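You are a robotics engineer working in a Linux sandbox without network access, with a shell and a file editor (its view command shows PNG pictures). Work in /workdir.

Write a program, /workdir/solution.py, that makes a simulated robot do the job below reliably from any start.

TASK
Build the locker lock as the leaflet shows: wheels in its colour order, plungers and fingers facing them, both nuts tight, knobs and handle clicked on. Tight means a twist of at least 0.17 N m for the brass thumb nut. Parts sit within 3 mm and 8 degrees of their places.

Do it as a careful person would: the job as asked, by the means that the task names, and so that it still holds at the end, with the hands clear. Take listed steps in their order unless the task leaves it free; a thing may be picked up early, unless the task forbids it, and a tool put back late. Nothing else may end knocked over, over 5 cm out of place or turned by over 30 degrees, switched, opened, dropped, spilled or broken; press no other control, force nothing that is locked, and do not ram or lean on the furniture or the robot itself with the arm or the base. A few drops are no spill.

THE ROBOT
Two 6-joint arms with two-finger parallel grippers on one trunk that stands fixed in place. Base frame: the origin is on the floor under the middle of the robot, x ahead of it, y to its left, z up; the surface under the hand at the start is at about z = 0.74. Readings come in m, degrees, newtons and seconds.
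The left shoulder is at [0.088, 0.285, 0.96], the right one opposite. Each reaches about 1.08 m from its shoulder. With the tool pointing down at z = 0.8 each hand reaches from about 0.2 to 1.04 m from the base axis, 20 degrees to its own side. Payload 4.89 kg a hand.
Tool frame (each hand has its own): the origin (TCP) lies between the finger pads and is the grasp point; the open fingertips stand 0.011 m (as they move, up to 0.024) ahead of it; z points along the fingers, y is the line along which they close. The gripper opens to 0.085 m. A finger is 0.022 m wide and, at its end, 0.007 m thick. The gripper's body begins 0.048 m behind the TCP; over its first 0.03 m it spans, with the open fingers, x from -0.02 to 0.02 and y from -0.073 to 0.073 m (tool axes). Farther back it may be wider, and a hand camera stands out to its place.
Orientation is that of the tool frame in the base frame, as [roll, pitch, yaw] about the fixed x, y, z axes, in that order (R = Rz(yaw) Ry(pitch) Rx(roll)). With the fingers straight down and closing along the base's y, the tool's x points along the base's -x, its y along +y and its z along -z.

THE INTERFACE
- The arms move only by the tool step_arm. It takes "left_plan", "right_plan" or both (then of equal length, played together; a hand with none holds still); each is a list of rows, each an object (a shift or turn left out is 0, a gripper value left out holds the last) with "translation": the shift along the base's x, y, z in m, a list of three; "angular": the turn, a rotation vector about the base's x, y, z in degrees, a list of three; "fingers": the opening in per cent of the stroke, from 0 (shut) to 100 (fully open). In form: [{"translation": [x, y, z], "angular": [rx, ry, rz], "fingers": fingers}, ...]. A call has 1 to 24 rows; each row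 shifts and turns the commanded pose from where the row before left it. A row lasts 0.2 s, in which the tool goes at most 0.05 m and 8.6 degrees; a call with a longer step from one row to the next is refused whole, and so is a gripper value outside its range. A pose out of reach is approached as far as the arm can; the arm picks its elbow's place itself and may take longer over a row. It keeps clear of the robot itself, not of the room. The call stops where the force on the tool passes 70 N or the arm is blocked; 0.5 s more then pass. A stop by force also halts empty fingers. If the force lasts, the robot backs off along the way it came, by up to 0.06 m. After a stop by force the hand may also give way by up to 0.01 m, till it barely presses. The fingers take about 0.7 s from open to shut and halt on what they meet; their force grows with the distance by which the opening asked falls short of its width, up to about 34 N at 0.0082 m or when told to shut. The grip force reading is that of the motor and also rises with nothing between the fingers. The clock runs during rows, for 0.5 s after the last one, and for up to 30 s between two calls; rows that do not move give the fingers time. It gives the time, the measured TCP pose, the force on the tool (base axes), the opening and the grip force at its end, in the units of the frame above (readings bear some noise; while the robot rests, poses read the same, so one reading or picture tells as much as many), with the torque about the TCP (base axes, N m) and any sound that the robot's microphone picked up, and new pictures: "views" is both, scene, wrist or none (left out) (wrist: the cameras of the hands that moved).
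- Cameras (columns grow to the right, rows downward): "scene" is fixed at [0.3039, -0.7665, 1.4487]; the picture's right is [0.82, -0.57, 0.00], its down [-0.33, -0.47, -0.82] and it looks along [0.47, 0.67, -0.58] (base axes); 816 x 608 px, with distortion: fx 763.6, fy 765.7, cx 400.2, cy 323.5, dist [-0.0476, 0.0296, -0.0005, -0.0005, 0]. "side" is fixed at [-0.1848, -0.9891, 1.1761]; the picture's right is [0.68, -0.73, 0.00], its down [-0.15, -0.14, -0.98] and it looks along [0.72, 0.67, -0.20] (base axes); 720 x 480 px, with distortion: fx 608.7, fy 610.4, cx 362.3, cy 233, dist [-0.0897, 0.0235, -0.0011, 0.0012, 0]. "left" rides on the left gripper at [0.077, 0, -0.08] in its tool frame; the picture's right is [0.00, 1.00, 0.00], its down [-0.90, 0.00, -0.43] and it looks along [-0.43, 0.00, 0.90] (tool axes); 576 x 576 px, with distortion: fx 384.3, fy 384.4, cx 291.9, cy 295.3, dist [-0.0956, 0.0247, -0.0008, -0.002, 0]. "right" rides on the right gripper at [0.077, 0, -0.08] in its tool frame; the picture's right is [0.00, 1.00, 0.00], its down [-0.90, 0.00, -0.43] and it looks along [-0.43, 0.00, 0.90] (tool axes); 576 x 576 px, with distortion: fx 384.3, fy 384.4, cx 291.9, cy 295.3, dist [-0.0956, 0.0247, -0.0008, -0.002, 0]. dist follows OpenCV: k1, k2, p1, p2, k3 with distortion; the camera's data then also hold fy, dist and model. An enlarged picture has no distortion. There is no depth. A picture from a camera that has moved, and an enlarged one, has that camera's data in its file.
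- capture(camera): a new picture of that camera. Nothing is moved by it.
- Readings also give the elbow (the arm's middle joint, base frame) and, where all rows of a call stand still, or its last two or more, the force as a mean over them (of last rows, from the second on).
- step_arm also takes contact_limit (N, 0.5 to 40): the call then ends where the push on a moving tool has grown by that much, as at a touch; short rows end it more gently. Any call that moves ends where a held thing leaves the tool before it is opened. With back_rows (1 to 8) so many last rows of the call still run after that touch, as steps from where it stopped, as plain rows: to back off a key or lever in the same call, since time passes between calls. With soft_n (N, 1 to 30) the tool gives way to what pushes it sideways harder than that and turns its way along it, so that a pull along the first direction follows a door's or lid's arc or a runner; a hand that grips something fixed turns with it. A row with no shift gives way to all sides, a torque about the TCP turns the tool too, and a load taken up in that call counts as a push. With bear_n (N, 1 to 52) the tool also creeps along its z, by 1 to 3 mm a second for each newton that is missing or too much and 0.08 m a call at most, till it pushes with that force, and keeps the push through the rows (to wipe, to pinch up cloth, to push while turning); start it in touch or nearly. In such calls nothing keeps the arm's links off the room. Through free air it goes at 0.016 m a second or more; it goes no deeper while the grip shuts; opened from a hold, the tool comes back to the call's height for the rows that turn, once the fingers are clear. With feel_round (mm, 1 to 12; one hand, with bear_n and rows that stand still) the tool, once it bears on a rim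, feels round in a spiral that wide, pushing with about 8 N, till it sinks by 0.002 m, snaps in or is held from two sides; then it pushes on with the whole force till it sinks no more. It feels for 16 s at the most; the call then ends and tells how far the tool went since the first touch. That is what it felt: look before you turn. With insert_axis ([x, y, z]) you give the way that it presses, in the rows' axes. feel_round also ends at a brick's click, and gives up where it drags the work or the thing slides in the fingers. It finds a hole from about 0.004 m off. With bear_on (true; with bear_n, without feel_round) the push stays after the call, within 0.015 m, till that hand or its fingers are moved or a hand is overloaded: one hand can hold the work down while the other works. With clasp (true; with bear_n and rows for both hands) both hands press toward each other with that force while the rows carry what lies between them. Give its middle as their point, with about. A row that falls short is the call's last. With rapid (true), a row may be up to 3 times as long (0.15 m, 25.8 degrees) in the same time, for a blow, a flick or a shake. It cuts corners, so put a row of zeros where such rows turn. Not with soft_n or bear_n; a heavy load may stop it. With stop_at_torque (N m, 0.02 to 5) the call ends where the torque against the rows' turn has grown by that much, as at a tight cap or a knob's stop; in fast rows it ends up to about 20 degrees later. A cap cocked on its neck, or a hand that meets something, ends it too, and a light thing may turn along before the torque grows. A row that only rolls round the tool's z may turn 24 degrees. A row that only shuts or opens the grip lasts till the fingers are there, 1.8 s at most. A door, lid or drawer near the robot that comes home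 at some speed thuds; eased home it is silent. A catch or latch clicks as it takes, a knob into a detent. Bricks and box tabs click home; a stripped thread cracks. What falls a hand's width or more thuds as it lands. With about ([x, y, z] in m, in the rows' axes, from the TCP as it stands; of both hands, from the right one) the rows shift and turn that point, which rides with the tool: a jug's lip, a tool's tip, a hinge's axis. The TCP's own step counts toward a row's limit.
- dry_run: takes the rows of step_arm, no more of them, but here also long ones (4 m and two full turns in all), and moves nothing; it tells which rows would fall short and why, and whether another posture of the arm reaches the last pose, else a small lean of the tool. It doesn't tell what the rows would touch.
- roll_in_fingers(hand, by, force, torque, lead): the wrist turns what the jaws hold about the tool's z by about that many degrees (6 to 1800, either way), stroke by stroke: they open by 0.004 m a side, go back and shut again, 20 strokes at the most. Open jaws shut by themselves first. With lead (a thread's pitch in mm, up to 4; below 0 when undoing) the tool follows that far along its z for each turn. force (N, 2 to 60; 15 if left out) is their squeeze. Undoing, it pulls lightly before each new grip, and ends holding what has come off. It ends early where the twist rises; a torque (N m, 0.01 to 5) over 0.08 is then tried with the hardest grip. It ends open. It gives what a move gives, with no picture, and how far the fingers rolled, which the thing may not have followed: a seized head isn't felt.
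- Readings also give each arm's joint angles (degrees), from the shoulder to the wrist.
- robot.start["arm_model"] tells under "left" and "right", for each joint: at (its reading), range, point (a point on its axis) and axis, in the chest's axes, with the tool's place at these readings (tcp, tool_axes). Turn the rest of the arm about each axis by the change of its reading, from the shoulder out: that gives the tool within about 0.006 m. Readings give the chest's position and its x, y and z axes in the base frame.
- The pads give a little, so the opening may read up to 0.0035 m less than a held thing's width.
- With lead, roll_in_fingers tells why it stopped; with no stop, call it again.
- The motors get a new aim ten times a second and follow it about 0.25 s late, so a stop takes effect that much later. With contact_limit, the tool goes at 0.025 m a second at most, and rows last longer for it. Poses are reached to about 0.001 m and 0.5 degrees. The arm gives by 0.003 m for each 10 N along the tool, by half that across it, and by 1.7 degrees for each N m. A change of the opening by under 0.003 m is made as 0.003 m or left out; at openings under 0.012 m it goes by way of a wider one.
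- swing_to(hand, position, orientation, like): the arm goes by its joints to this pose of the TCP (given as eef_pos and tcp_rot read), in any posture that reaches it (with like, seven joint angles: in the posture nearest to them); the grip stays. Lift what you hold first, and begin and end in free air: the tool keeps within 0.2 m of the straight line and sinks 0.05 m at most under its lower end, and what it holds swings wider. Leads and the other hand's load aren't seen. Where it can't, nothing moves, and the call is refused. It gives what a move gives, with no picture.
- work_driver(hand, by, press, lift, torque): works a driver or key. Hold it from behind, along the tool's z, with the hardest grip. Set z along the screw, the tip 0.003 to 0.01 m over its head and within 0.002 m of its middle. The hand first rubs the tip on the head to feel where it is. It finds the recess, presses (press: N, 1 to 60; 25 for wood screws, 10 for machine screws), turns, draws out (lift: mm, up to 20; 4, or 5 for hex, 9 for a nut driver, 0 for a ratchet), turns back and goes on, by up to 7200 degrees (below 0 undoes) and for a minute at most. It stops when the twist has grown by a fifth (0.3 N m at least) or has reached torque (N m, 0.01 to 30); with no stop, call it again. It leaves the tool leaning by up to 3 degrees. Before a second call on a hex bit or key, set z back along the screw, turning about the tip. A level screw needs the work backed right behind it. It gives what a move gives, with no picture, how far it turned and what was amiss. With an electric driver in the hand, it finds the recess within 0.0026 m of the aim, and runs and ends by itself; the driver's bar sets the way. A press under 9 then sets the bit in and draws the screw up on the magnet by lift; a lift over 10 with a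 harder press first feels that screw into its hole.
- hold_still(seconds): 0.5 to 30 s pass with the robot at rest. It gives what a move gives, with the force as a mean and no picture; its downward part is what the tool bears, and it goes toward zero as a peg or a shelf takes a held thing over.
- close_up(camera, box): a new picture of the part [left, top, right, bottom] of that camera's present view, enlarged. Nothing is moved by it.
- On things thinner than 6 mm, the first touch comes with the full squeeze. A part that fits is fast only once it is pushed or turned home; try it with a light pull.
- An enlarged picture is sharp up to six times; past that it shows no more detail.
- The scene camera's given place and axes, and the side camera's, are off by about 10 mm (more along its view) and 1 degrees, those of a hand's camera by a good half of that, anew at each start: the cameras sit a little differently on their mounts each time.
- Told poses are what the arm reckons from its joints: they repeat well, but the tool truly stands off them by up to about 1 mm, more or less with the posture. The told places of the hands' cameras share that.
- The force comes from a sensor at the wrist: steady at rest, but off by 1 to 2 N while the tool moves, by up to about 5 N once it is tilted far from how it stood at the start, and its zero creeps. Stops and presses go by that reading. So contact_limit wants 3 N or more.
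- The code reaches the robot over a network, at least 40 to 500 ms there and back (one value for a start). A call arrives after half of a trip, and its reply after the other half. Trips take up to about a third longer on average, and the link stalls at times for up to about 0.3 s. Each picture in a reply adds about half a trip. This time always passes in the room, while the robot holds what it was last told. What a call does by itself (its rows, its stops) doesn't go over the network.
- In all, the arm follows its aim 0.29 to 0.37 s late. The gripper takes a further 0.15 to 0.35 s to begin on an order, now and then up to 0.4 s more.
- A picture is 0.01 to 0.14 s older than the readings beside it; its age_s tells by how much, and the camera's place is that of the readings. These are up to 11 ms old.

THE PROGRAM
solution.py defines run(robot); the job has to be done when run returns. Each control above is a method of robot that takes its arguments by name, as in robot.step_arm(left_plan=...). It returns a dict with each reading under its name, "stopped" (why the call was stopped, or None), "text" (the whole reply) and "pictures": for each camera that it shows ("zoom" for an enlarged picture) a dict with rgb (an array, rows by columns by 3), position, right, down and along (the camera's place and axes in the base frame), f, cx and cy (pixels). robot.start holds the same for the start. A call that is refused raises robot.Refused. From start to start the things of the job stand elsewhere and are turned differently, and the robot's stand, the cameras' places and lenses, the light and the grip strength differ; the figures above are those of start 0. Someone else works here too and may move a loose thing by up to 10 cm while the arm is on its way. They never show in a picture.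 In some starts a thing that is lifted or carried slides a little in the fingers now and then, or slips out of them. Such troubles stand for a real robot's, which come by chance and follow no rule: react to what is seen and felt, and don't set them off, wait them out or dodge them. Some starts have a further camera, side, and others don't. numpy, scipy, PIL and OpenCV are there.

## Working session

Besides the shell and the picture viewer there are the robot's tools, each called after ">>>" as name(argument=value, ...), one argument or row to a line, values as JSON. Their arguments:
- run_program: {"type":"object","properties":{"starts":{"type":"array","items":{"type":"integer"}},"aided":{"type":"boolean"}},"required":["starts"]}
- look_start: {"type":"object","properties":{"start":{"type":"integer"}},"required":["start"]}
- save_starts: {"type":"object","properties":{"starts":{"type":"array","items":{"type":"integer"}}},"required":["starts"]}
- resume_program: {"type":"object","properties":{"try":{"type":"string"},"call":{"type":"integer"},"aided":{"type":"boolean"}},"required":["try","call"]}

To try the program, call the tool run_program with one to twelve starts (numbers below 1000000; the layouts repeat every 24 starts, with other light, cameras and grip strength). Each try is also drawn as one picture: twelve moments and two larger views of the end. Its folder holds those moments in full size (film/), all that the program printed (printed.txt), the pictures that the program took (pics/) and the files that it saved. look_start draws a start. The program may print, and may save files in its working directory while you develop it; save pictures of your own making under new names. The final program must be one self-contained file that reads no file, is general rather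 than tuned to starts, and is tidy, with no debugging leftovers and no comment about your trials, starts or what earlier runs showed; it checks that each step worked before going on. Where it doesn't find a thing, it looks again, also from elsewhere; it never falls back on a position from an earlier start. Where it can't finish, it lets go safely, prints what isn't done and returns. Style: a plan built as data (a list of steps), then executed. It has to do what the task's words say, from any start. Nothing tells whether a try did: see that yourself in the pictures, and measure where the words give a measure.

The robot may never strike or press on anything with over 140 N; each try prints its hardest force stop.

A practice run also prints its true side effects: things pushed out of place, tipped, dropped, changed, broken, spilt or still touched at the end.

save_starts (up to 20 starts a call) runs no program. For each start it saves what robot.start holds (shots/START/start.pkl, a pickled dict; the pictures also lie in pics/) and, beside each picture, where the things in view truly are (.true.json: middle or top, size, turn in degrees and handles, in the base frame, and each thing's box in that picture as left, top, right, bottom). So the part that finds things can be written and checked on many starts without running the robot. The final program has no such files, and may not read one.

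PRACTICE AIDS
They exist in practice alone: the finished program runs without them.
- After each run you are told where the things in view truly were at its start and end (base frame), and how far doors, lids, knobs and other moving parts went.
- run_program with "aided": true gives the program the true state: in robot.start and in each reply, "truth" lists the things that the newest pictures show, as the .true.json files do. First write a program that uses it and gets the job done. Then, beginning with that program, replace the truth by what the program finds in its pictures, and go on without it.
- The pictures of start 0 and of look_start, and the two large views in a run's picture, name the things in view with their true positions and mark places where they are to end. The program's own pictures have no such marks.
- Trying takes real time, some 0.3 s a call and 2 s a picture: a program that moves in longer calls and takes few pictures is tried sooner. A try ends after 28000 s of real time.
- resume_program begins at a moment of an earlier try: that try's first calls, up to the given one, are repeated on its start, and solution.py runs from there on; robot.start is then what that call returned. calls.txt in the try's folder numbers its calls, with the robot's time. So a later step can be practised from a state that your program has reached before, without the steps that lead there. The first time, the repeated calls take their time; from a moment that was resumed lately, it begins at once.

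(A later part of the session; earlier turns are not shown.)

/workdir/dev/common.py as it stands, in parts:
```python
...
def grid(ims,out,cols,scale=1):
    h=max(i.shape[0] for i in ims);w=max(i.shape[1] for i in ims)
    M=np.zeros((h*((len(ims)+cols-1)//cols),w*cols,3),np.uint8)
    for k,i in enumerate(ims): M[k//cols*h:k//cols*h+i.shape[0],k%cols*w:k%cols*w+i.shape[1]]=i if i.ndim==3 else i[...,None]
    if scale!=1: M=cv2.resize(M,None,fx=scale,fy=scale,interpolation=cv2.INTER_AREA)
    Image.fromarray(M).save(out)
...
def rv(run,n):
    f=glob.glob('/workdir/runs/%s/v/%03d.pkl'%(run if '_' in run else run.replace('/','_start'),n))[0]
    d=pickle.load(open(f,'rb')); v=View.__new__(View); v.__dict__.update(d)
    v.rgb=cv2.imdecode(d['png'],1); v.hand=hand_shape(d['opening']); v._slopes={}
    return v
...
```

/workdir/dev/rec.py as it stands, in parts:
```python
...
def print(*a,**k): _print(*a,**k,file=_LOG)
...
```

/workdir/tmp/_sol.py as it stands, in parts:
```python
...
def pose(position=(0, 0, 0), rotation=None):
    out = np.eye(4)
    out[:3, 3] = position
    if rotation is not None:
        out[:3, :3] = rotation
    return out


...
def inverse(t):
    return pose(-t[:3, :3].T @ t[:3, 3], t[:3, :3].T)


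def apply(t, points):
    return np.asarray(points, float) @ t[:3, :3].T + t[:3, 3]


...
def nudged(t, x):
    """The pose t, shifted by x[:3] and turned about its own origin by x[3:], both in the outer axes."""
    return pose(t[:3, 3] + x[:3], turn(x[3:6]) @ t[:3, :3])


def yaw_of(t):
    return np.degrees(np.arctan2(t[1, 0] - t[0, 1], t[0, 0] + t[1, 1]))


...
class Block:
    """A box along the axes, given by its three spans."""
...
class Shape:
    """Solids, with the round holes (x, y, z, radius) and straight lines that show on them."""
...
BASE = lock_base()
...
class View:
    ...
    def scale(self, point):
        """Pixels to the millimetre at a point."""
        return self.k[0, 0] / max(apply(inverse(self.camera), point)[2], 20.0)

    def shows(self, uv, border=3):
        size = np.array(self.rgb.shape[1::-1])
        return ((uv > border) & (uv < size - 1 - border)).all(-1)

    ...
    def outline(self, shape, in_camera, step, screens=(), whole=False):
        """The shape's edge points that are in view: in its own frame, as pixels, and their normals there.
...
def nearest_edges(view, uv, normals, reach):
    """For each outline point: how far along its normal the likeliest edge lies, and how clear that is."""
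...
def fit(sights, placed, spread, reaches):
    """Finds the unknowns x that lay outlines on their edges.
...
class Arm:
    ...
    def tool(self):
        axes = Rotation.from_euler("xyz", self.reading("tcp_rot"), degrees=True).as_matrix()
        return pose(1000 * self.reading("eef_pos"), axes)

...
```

View /workdir/tmp/m1.png

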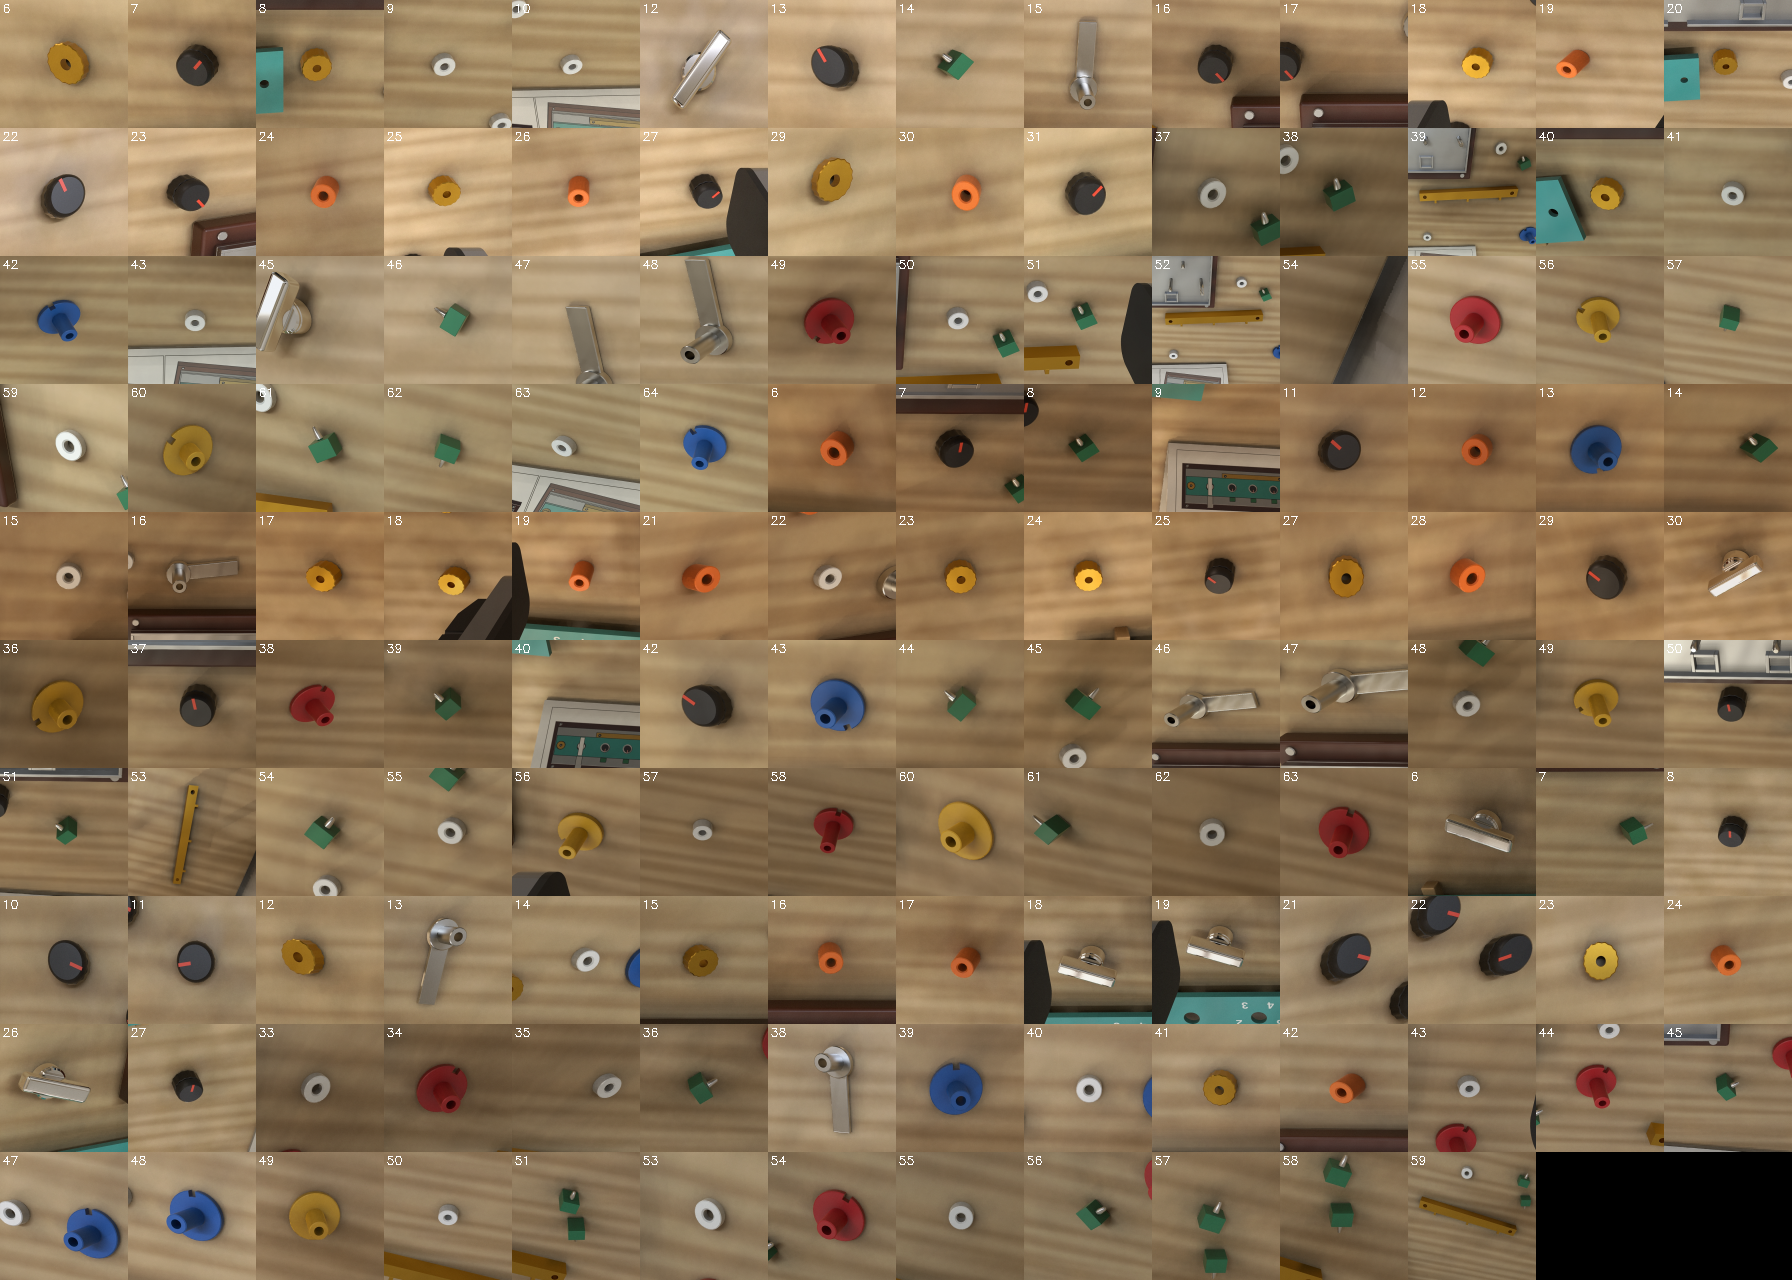

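```bash
cd /workdir/dev; cat > d8.py <<'EOF'
from common import *
ims=[]
PADS=Shape([Block((-11,11),(k*42.55,k*50),(-26.5,11)) for k in (-1,1)])
for s,n in ((1,5),(3,5),(3,35),(13,32),(2,36),(14,5)):
    v=rv('007/%d'%s,n)
    im=cv2.resize(np.clip(255*(v.rgb/200.)**.6,0,255).astype(np.uint8),None,fx=2,fy=2,interpolation=cv2.INTER_CUBIC)
    _,uv,n=v.outline(PADS,inverse(v.camera)@v.tool,0.5,whole=True)
    for u,w in np.round(uv[v.shows(uv)]*2+.5).astype(int): im[w,u]=(0,255,0)
    ims.append(np.hstack([im[660:1100,:450],im[660:1100,-450:]]))
grid(ims,'/workdir/tmp/m1.png',2)
EOF
python3 d8.py
```

```text
(no output)
```

View /workdir/tmp/m1.png

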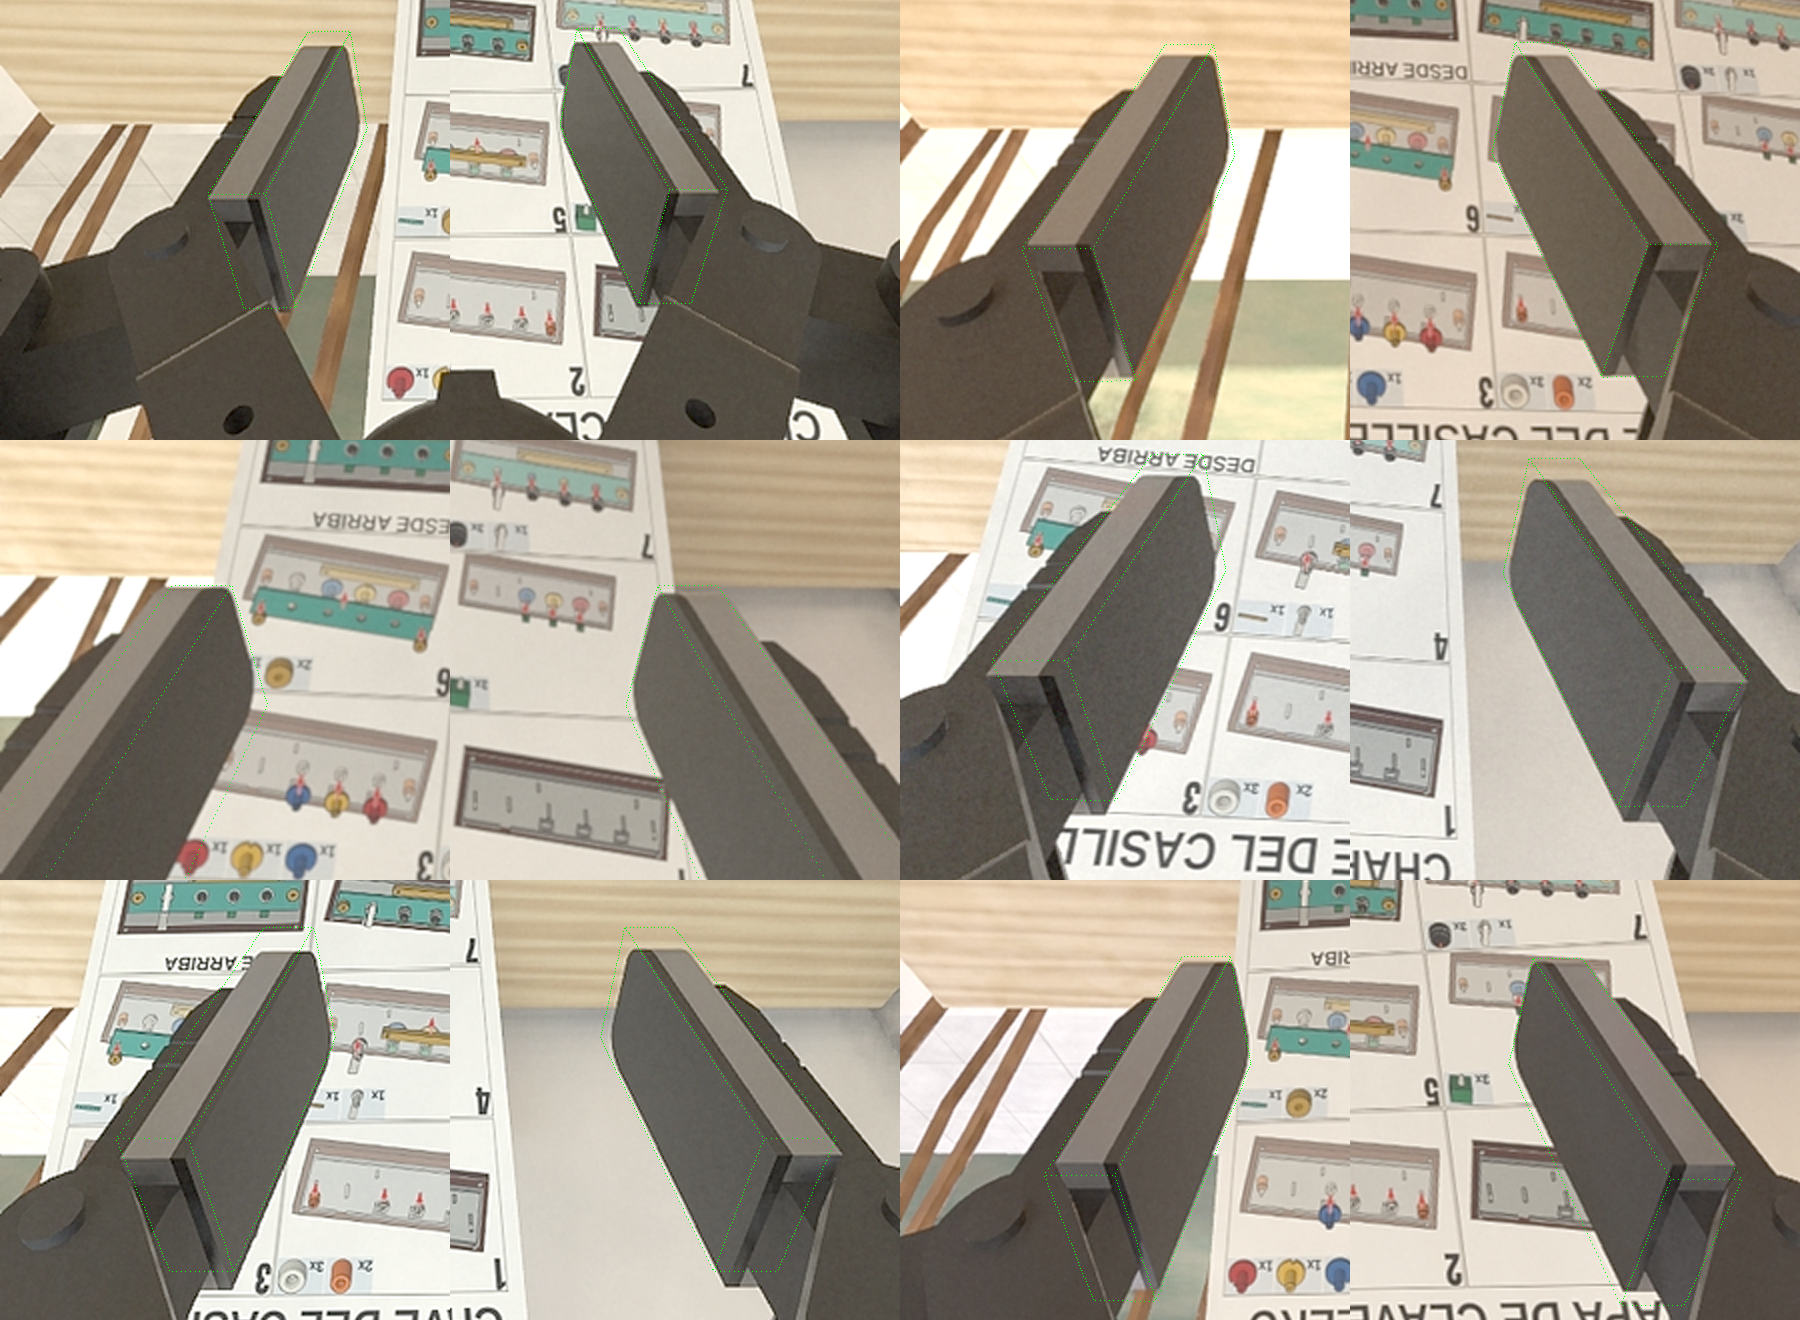

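```bash
cd /workdir/dev; cat > d9.py <<'EOF'
from common import *
import re
def pads(y0=42.55,y1=44.0,y2=49.9,z0=-26.5,z1=11,x=11):
    L=[]
    for k in (-1,1):
        L+=[((x,k*y,z0),(x,k*y,z1-3)) for y in (y1,y2)]+[((x,k*y1,z0),(x,k*y2,z0)),((-x,k*y0,z0),(-x,k*y0,z1-3)),((-8,k*y0,z1),(8,k*y0,z1))]
    return Shape([Block((0,.01),(0,.01),(-100,-100.01))],lines=L)
NOH=Shape([Block((0,.01),(0,.01),(-300,-300.01))])
def calviews(s):
    out={}
    for f in sorted(glob.glob('/workdir/runs/007_start%d/v/*.pkl'%s)):
        d=pickle.load(open(f,'rb'))
        if d['doubt']>5: out.setdefault(d['arm'],[]).append(rv('007/%d'%s,d['number']))
    return out
if __name__=='__main__':
  for s in (1,2,3,13,14,5):
    o=pickle.load(open('/workdir/runs/007_start%d/out.pkl'%s,'rb'));B=o['right']
    for arm,vs in calviews(s).items():
        def M(x): return np.array([[1+x[12]/100,0,x[13]/100,0],[0,1+x[12]/100,x[14]/100,0],[0,0,1,0],[0,0,0,1]])@inverse(nudged(np.eye(4),x[:6]))
        def placed(x): return [M(x)@inverse(v.told)@nudged(B,x[6:12]) for v in vs]
        for ex in ([0,0,0],[2,0,0],[2,2,2]):
            x=fit([(v,BASE,1.5,()) for v in vs],placed,[6,6,12,1,1,1,20,20,0,0,0,5]+ex,(12,12,8,8,6,6,4,4,3,3,2,2,1.5,1.5,1,1,.7,.7,.5,.5))
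            hs=[v.hand for v in vs]
            for v in vs: v.hand=NOH
            P=pads()
            y=fit([(v,P,1,()) for v in vs],lambda y:[M(x)@inverse(v.told)@v.tool@pose(y) for v in vs],[3,3,3],(2,1.5,1,.7,.5,.4,.3))
            for v,h in zip(vs,hs): v.hand=h
            print(s,arm,x[:6],x[12:],nudged(B,x[6:12])[:2,3],round(yaw_of(nudged(B,x[6:12])),2),'fingers',y)
EOF
python3 d9.py
```

```text
1 right [ -1.04   2.24 -14.76  -0.03   0.13   0.4 ] [0. 0. 0.] [850.13  29.21] -90.04 fingers [ 0.09 -0.61 -0.82]
1 right [ -1.05   2.09 -15.74  -0.07   0.13   0.43] [0.45 0.   0.  ] [850.15  29.15] -90.06 fingers [ 0.36 -0.64 -1.26]
1 right [ -1.15   2.03 -15.19   0.1    0.05   0.51] [ 0.24 -0.19 -0.34] [850.22  29.17] -90.15 fingers [ 0.2  -0.78 -0.86]
1 left [-2.98  5.98  9.76 -0.55  0.08 -0.07] [0. 0. 0.] [850.   29.6] -89.91 fingers [-0.03 -0.52 -0.43]
1 left [-2.95  5.94  9.41 -0.56  0.08 -0.09] [0.18 0.   0.  ] [850.01  29.62] -89.89 fingers [ 0.07 -0.48 -0.61]
1 left [-3.21  5.93  9.93 -0.34 -0.03  0.1 ] [-0.03 -0.3  -0.4 ] [849.9  29.6] -90.07 fingers [-0.13 -0.83 -0.19]
2 right [-3.58  0.23 -1.31  0.2   0.3  -0.11] [0. 0. 0.] [850.07  30.2 ] -89.85 fingers [-0.16  0.18 -0.44]
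2 right [-3.54  0.03 -2.05  0.14  0.29 -0.14] [0.36 0.   0.  ] [850.05  30.16] -89.82 fingers [ 0.12  0.23 -0.73]
2 right [-3.48 -0.04 -1.12  0.48  0.3  -0.15] [ 0.    0.03 -0.63] [850.07  30.15] -89.82 fingers [-0.19  0.27 -0.06]
2 left [-2.6   2.33  4.4  -0.06  0.12 -0.11] [0. 0. 0.] [849.4   30.28] -89.97 fingers [-0.22  0.52 -1.91]
2 left [-2.59  2.29  4.15 -0.08  0.12 -0.11] [0.13 0.   0.  ] [849.4   30.29] -89.96 fingers [-0.14  0.54 -2.01]
2 left [-2.67  2.26  4.7   0.12  0.12 -0.06] [-0.1  -0.04 -0.36] [849.38  30.29] -90.01 fingers [-0.34  0.42 -1.67]
3 right [-2.    4.18  2.96  0.45  0.24  0.09] [0. 0. 0.] [850.   130.14] -90.16 fingers [ 0.64 -0.17 -0.43]
3 right [-2.07  4.07  2.33  0.42  0.26  0.09] [0.33 0.   0.  ] [849.98 130.1 ] -90.15 fingers [ 0.84 -0.2  -0.66]
3 right [-2.19  4.13  2.41  0.47  0.19  0.15] [ 0.29 -0.18 -0.08] [850.04 130.12] -90.21 fingers [ 0.76 -0.34 -0.61]
3 left [ 2.82 -7.3  23.57 -0.73 -0.74  0.47] [0. 0. 0.] [848.93 129.3 ] -91.04 fingers [ 2.31 -0.61  0.01]
3 left [ 2.59 -6.83 25.2  -0.59 -0.66  0.17] [-0.95  0.    0.  ] [849.19 129.26] -90.67 fingers [ 1.56 -0.36  0.56]
3 left [ 2.54 -6.8  28.05  0.79 -0.68  0.22] [-2.2  -0.06 -2.41] [849.14 129.23] -90.74 fingers [ 0.26 -0.46  2.9 ]
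13 right [-1.77 -3.16 -8.18 -0.13 -0.52  0.02] [0. 0. 0.] [850.57 -20.86] -89.97 fingers [-0.07 -1.   -0.23]
13 right [-1.41 -3.45 -9.65 -0.21 -0.61  0.04] [0.71 0.   0.  ] [850.57 -20.92] -90.0 fingers [ 0.38 -0.85 -0.86]
13 right [-1.43 -3.48 -9.15 -0.04 -0.58  0.04] [ 0.52  0.06 -0.32] [850.58 -20.91] -90.0 fingers [ 0.21 -0.86 -0.48]
13 left [-1.25  6.58  7.64 -0.5  -0.13 -0.37] [0. 0. 0.] [849.41 -20.74] -89.9 fingers [ 0.16 -0.31 -2.  ]
13 left [-1.2   6.52  7.   -0.52 -0.14 -0.43] [0.31 0.   0.  ] [849.45 -20.7 ] -89.85 fingers [ 0.35 -0.22 -2.35]
13 left [-1.43  6.54  7.32 -0.34 -0.24 -0.27] [ 0.17 -0.29 -0.31] [849.34 -20.71] -90.02 fingers [ 0.2  -0.54 -2.09]
14 right [-3.7  -1.43  3.39  0.07 -0.34 -0.04] [0. 0. 0.] [849.47  30.66] -89.83 fingers [1.33 0.24 0.54]
14 right [-3.73 -1.57  2.78  0.02 -0.33 -0.04] [0.32 0.   0.  ] [849.47  30.63] -89.84 fingers [1.54 0.22 0.28]
14 right [-3.75 -1.59  2.99  0.1  -0.35 -0.02] [ 0.24 -0.03 -0.15] [849.48  30.64] -89.85 fingers [1.47 0.19 0.45]
14 left [ 4.02 -0.19  7.47  0.34  0.39 -0.62] [0. 0. 0.] [849.87  29.7 ] -89.94 fingers [ 0.57  0.47 -0.08]
14 left [ 4.05 -0.37  6.69  0.28  0.38 -0.61] [0.41 0.   0.  ] [849.85  29.73] -89.96 fingers [ 0.86  0.48 -0.45]
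14 left [ 3.71 -0.34  7.18  0.56  0.18 -0.42] [ 0.17 -0.53 -0.5 ] [849.74  29.71] -90.16 fingers [ 0.66  0.06 -0.07]
5 right [-1.49  4.45  6.95 -0.    0.38  0.2 ] [0. 0. 0.] [850.13  30.19] -90.04 fingers [ 0.37  0.46 -0.58]
5 right [-1.87  3.92  1.12 -0.18  0.54 -0.31] [1.71 0.   0.  ] [850.47  31.13] -89.42 fingers [ 2.5   0.84 -4.19]
5 right [-1.42  4.16  6.15 -0.    0.34  0.18] [ 0.41 -0.06 -0.14] [850.14  30.12] -90.0 fingers [ 0.72  0.53 -0.89]
5 left [-1.02 -3.25  3.5   0.13  0.98  0.45] [0. 0. 0.] [850.9   30.19] -89.72 fingers [-0.23  0.5  -0.75]
5 left [-1.   -3.37  2.72  0.1   0.98  0.48] [0.34 0.   0.  ] [850.88  30.2 ] -89.75 fingers [ 0.05  0.48 -1.16]
5 left [-1.61 -3.64  2.96  0.26  0.77  0.81] [ 0.22 -0.64 -0.37] [850.74  30.25] -90.09 fingers [ 0.12 -0.26 -0.79]
```

```bash
cd /workdir/dev; cat > d10.py <<'EOF'
from d9 import *
P=pads()
allres=[]
for s in (1,2,3,13,14,5,4,18):
    o=pickle.load(open('/workdir/runs/007_start%d/out.pkl'%s,'rb'));B=o['right']
    for arm,vs in calviews(s).items():
        import copy
        fs=[copy.copy(v) for v in vs]
        for v in fs: v.hand=NOH
        def M(x): return inverse(nudged(np.eye(4),x[:6]))
        def placed(x): return [M(x)@inverse(v.told)@nudged(B,x[6:12]) for v in vs]+[M(x)@inverse(v.told)@v.tool for v in fs]
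        sb=[(v,BASE,2,()) for v in vs]
        x0=fit(sb,placed,[6,6,12,.5,.5,.5,20,20,0,0,0,5],(12,12,8,8,6,6,4,4,3,3,2,2))
        x=x0+fit(sb+[(v,P,0.5,()) for v in fs],lambda x:placed(x+x0),[6,6,12,1,1,1,20,20,2,.2,.2,5],(4,4,3,3,2,2,1.5,1.5,1,1,.7,.7,.5,.5,.3,.3,.2,.2))
        b=nudged(B,x[6:12])
        res=[]
        for l in P.lines:
            rr=[]
            for v in fs:
                pp=M(x)@inverse(v.told)@v.tool
                pts,uv,n=v.outline(Shape(P.solids,lines=[l]),pp,0.5)
                if len(uv)>3:
                    off,c=nearest_edges(v,uv,n,2.0); rr+=list(off[c>.3]/v.scale(apply(v.tool,l[0])))
            res.append(np.median(rr) if rr else np.nan)
        allres.append(res)
        print(s,arm,x[:6],b[:3,3],x[9:11],round(yaw_of(b),2),np.array(res))
print(np.nanmedian(allres,0))
EOF
python3 d10.py
```

```text
1 right [ -0.43   2.12 -14.24  -0.01   0.03   0.21] [850.15  29.23 739.41] [-0.07 -0.16] -89.88 [ 0.02 -0.5   0.38 -0.    0.35  0.    0.51  0.05 -0.    0.15]
1 left [-2.38  5.72 10.13 -0.58 -0.03 -0.17] [850.11  29.54 739.75] [-0.11  0.02] -89.87 [-0.04 -0.62  0.13  0.08  0.33  0.06  0.6   0.31 -0.1   0.19]
2 right [-3.65 -0.19 -0.96  0.14  0.31  0.02] [850.28  30.21 739.55] [ 0.04 -0.1 ] -89.97 [-0.01 -0.61 -0.01 -0.    0.03  0.01  0.57  0.02  0.    0.  ]
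2 left [-2.94  1.12  6.13 -0.16  0.17  0.15] [849.63  30.1  738.12] [ 0.05 -0.06] -90.21 [ 0.01 -0.64 -0.05 -0.02 -0.05 -0.01  0.62 -0.04  0.02 -0.04]
3 right [-1.97  4.8   3.47  0.6   0.25 -0.04] [849.86 130.3  739.73] [-0.07  0.03] -90.03 [ 0.   -0.57 -0.1   0.08  0.01 -0.    0.53 -0.07 -0.06 -0.02]
3 left [ 2.1  -4.25 23.9   0.1  -0.46 -0.35] [849.38 129.21 740.22] [ 0.05 -0.04] -90.04 [-0.02 -0.66   nan  0.13  0.02  0.01  0.69   nan -0.08  0.02]
13 right [-0.87 -3.01 -8.47 -0.09 -0.68 -0.35] [850.46 -20.95 740.11] [-0.1  -0.18] -89.66 [ 0.   -0.52  0.71  0.01  0.54  0.05  0.53 -0.02 -0.04  0.14]
13 left [-0.76  5.87  9.49 -0.48 -0.24 -0.39] [849.72 -20.96 738.1 ] [0.02 0.07] -89.91 [-0.02 -0.6   0.02  0.04  0.14  0.01  0.61  0.13 -0.03  0.01]
14 right [-3.91  0.54  3.17  0.48 -0.31  0.06] [849.31  30.64 740.58] [-0.11  0.17] -89.98 [ 0.05 -0.56 -0.    0.04 -0.01 -0.06  0.49 -0.02 -0.07  0.02]
14 left [ 3.45  0.49  7.67  0.5   0.51 -0.53] [849.82  29.66 739.89] [0.11 0.  ] -89.98 [-0.02 -0.61 -0.23  0.07 -0.08  0.    0.6  -0.1  -0.05 -0.17]
5 right [-2.16  4.64  7.57  0.08  0.51  0.22] [850.17  30.37 739.46] [-0.05 -0.03] -90.04 [-0.02 -0.62 -0.16  0.04 -0.11  0.    0.57 -0.14 -0.03 -0.15]
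5 left [-1.41 -3.83  4.07  0.07  1.06  0.69] [851.03  30.14 739.19] [ 0.04 -0.39] -89.94 [-0.05 -0.65 -0.16  0.05  0.    0.05  0.6   0.01 -0.05 -0.14]
4 right [-0.81  4.13 -0.38  0.43  0.58  0.06] [849.68  31.33 739.51] [-0.06  0.1 ] -90.18 [-0.04 -0.54 -0.3   0.1  -0.19  0.02  0.52 -0.23 -0.08 -0.29]
4 left [-3.25  0.86 -7.14 -0.51  0.19 -0.24] [850.01  30.14 739.13] [ 0.1  -0.04] -90.03 [-0.03 -0.46 -0.21  0.19  0.07  0.03  0.46  0.05 -0.15 -0.13]
18 right [ 2.44  4.03 -4.82  0.82  0.02  0.11] [849.66  30.69 739.55] [-0.1   0.24] -90.11 [-0.02 -0.47 -0.17  0.15 -0.07  0.01  0.49 -0.09 -0.13 -0.14]
18 left [-2.16  0.45  3.37  0.29  0.37  0.24] [850.23  29.99 740.74] [ 0.08 -0.11] -90.2 [-0.01 -0.58  0.1   0.07 -0.42 -0.03  0.57  0.01  0.   -0.16]
[-0.02 -0.59 -0.05  0.06  0.01  0.01  0.57 -0.02 -0.05 -0.03]
```

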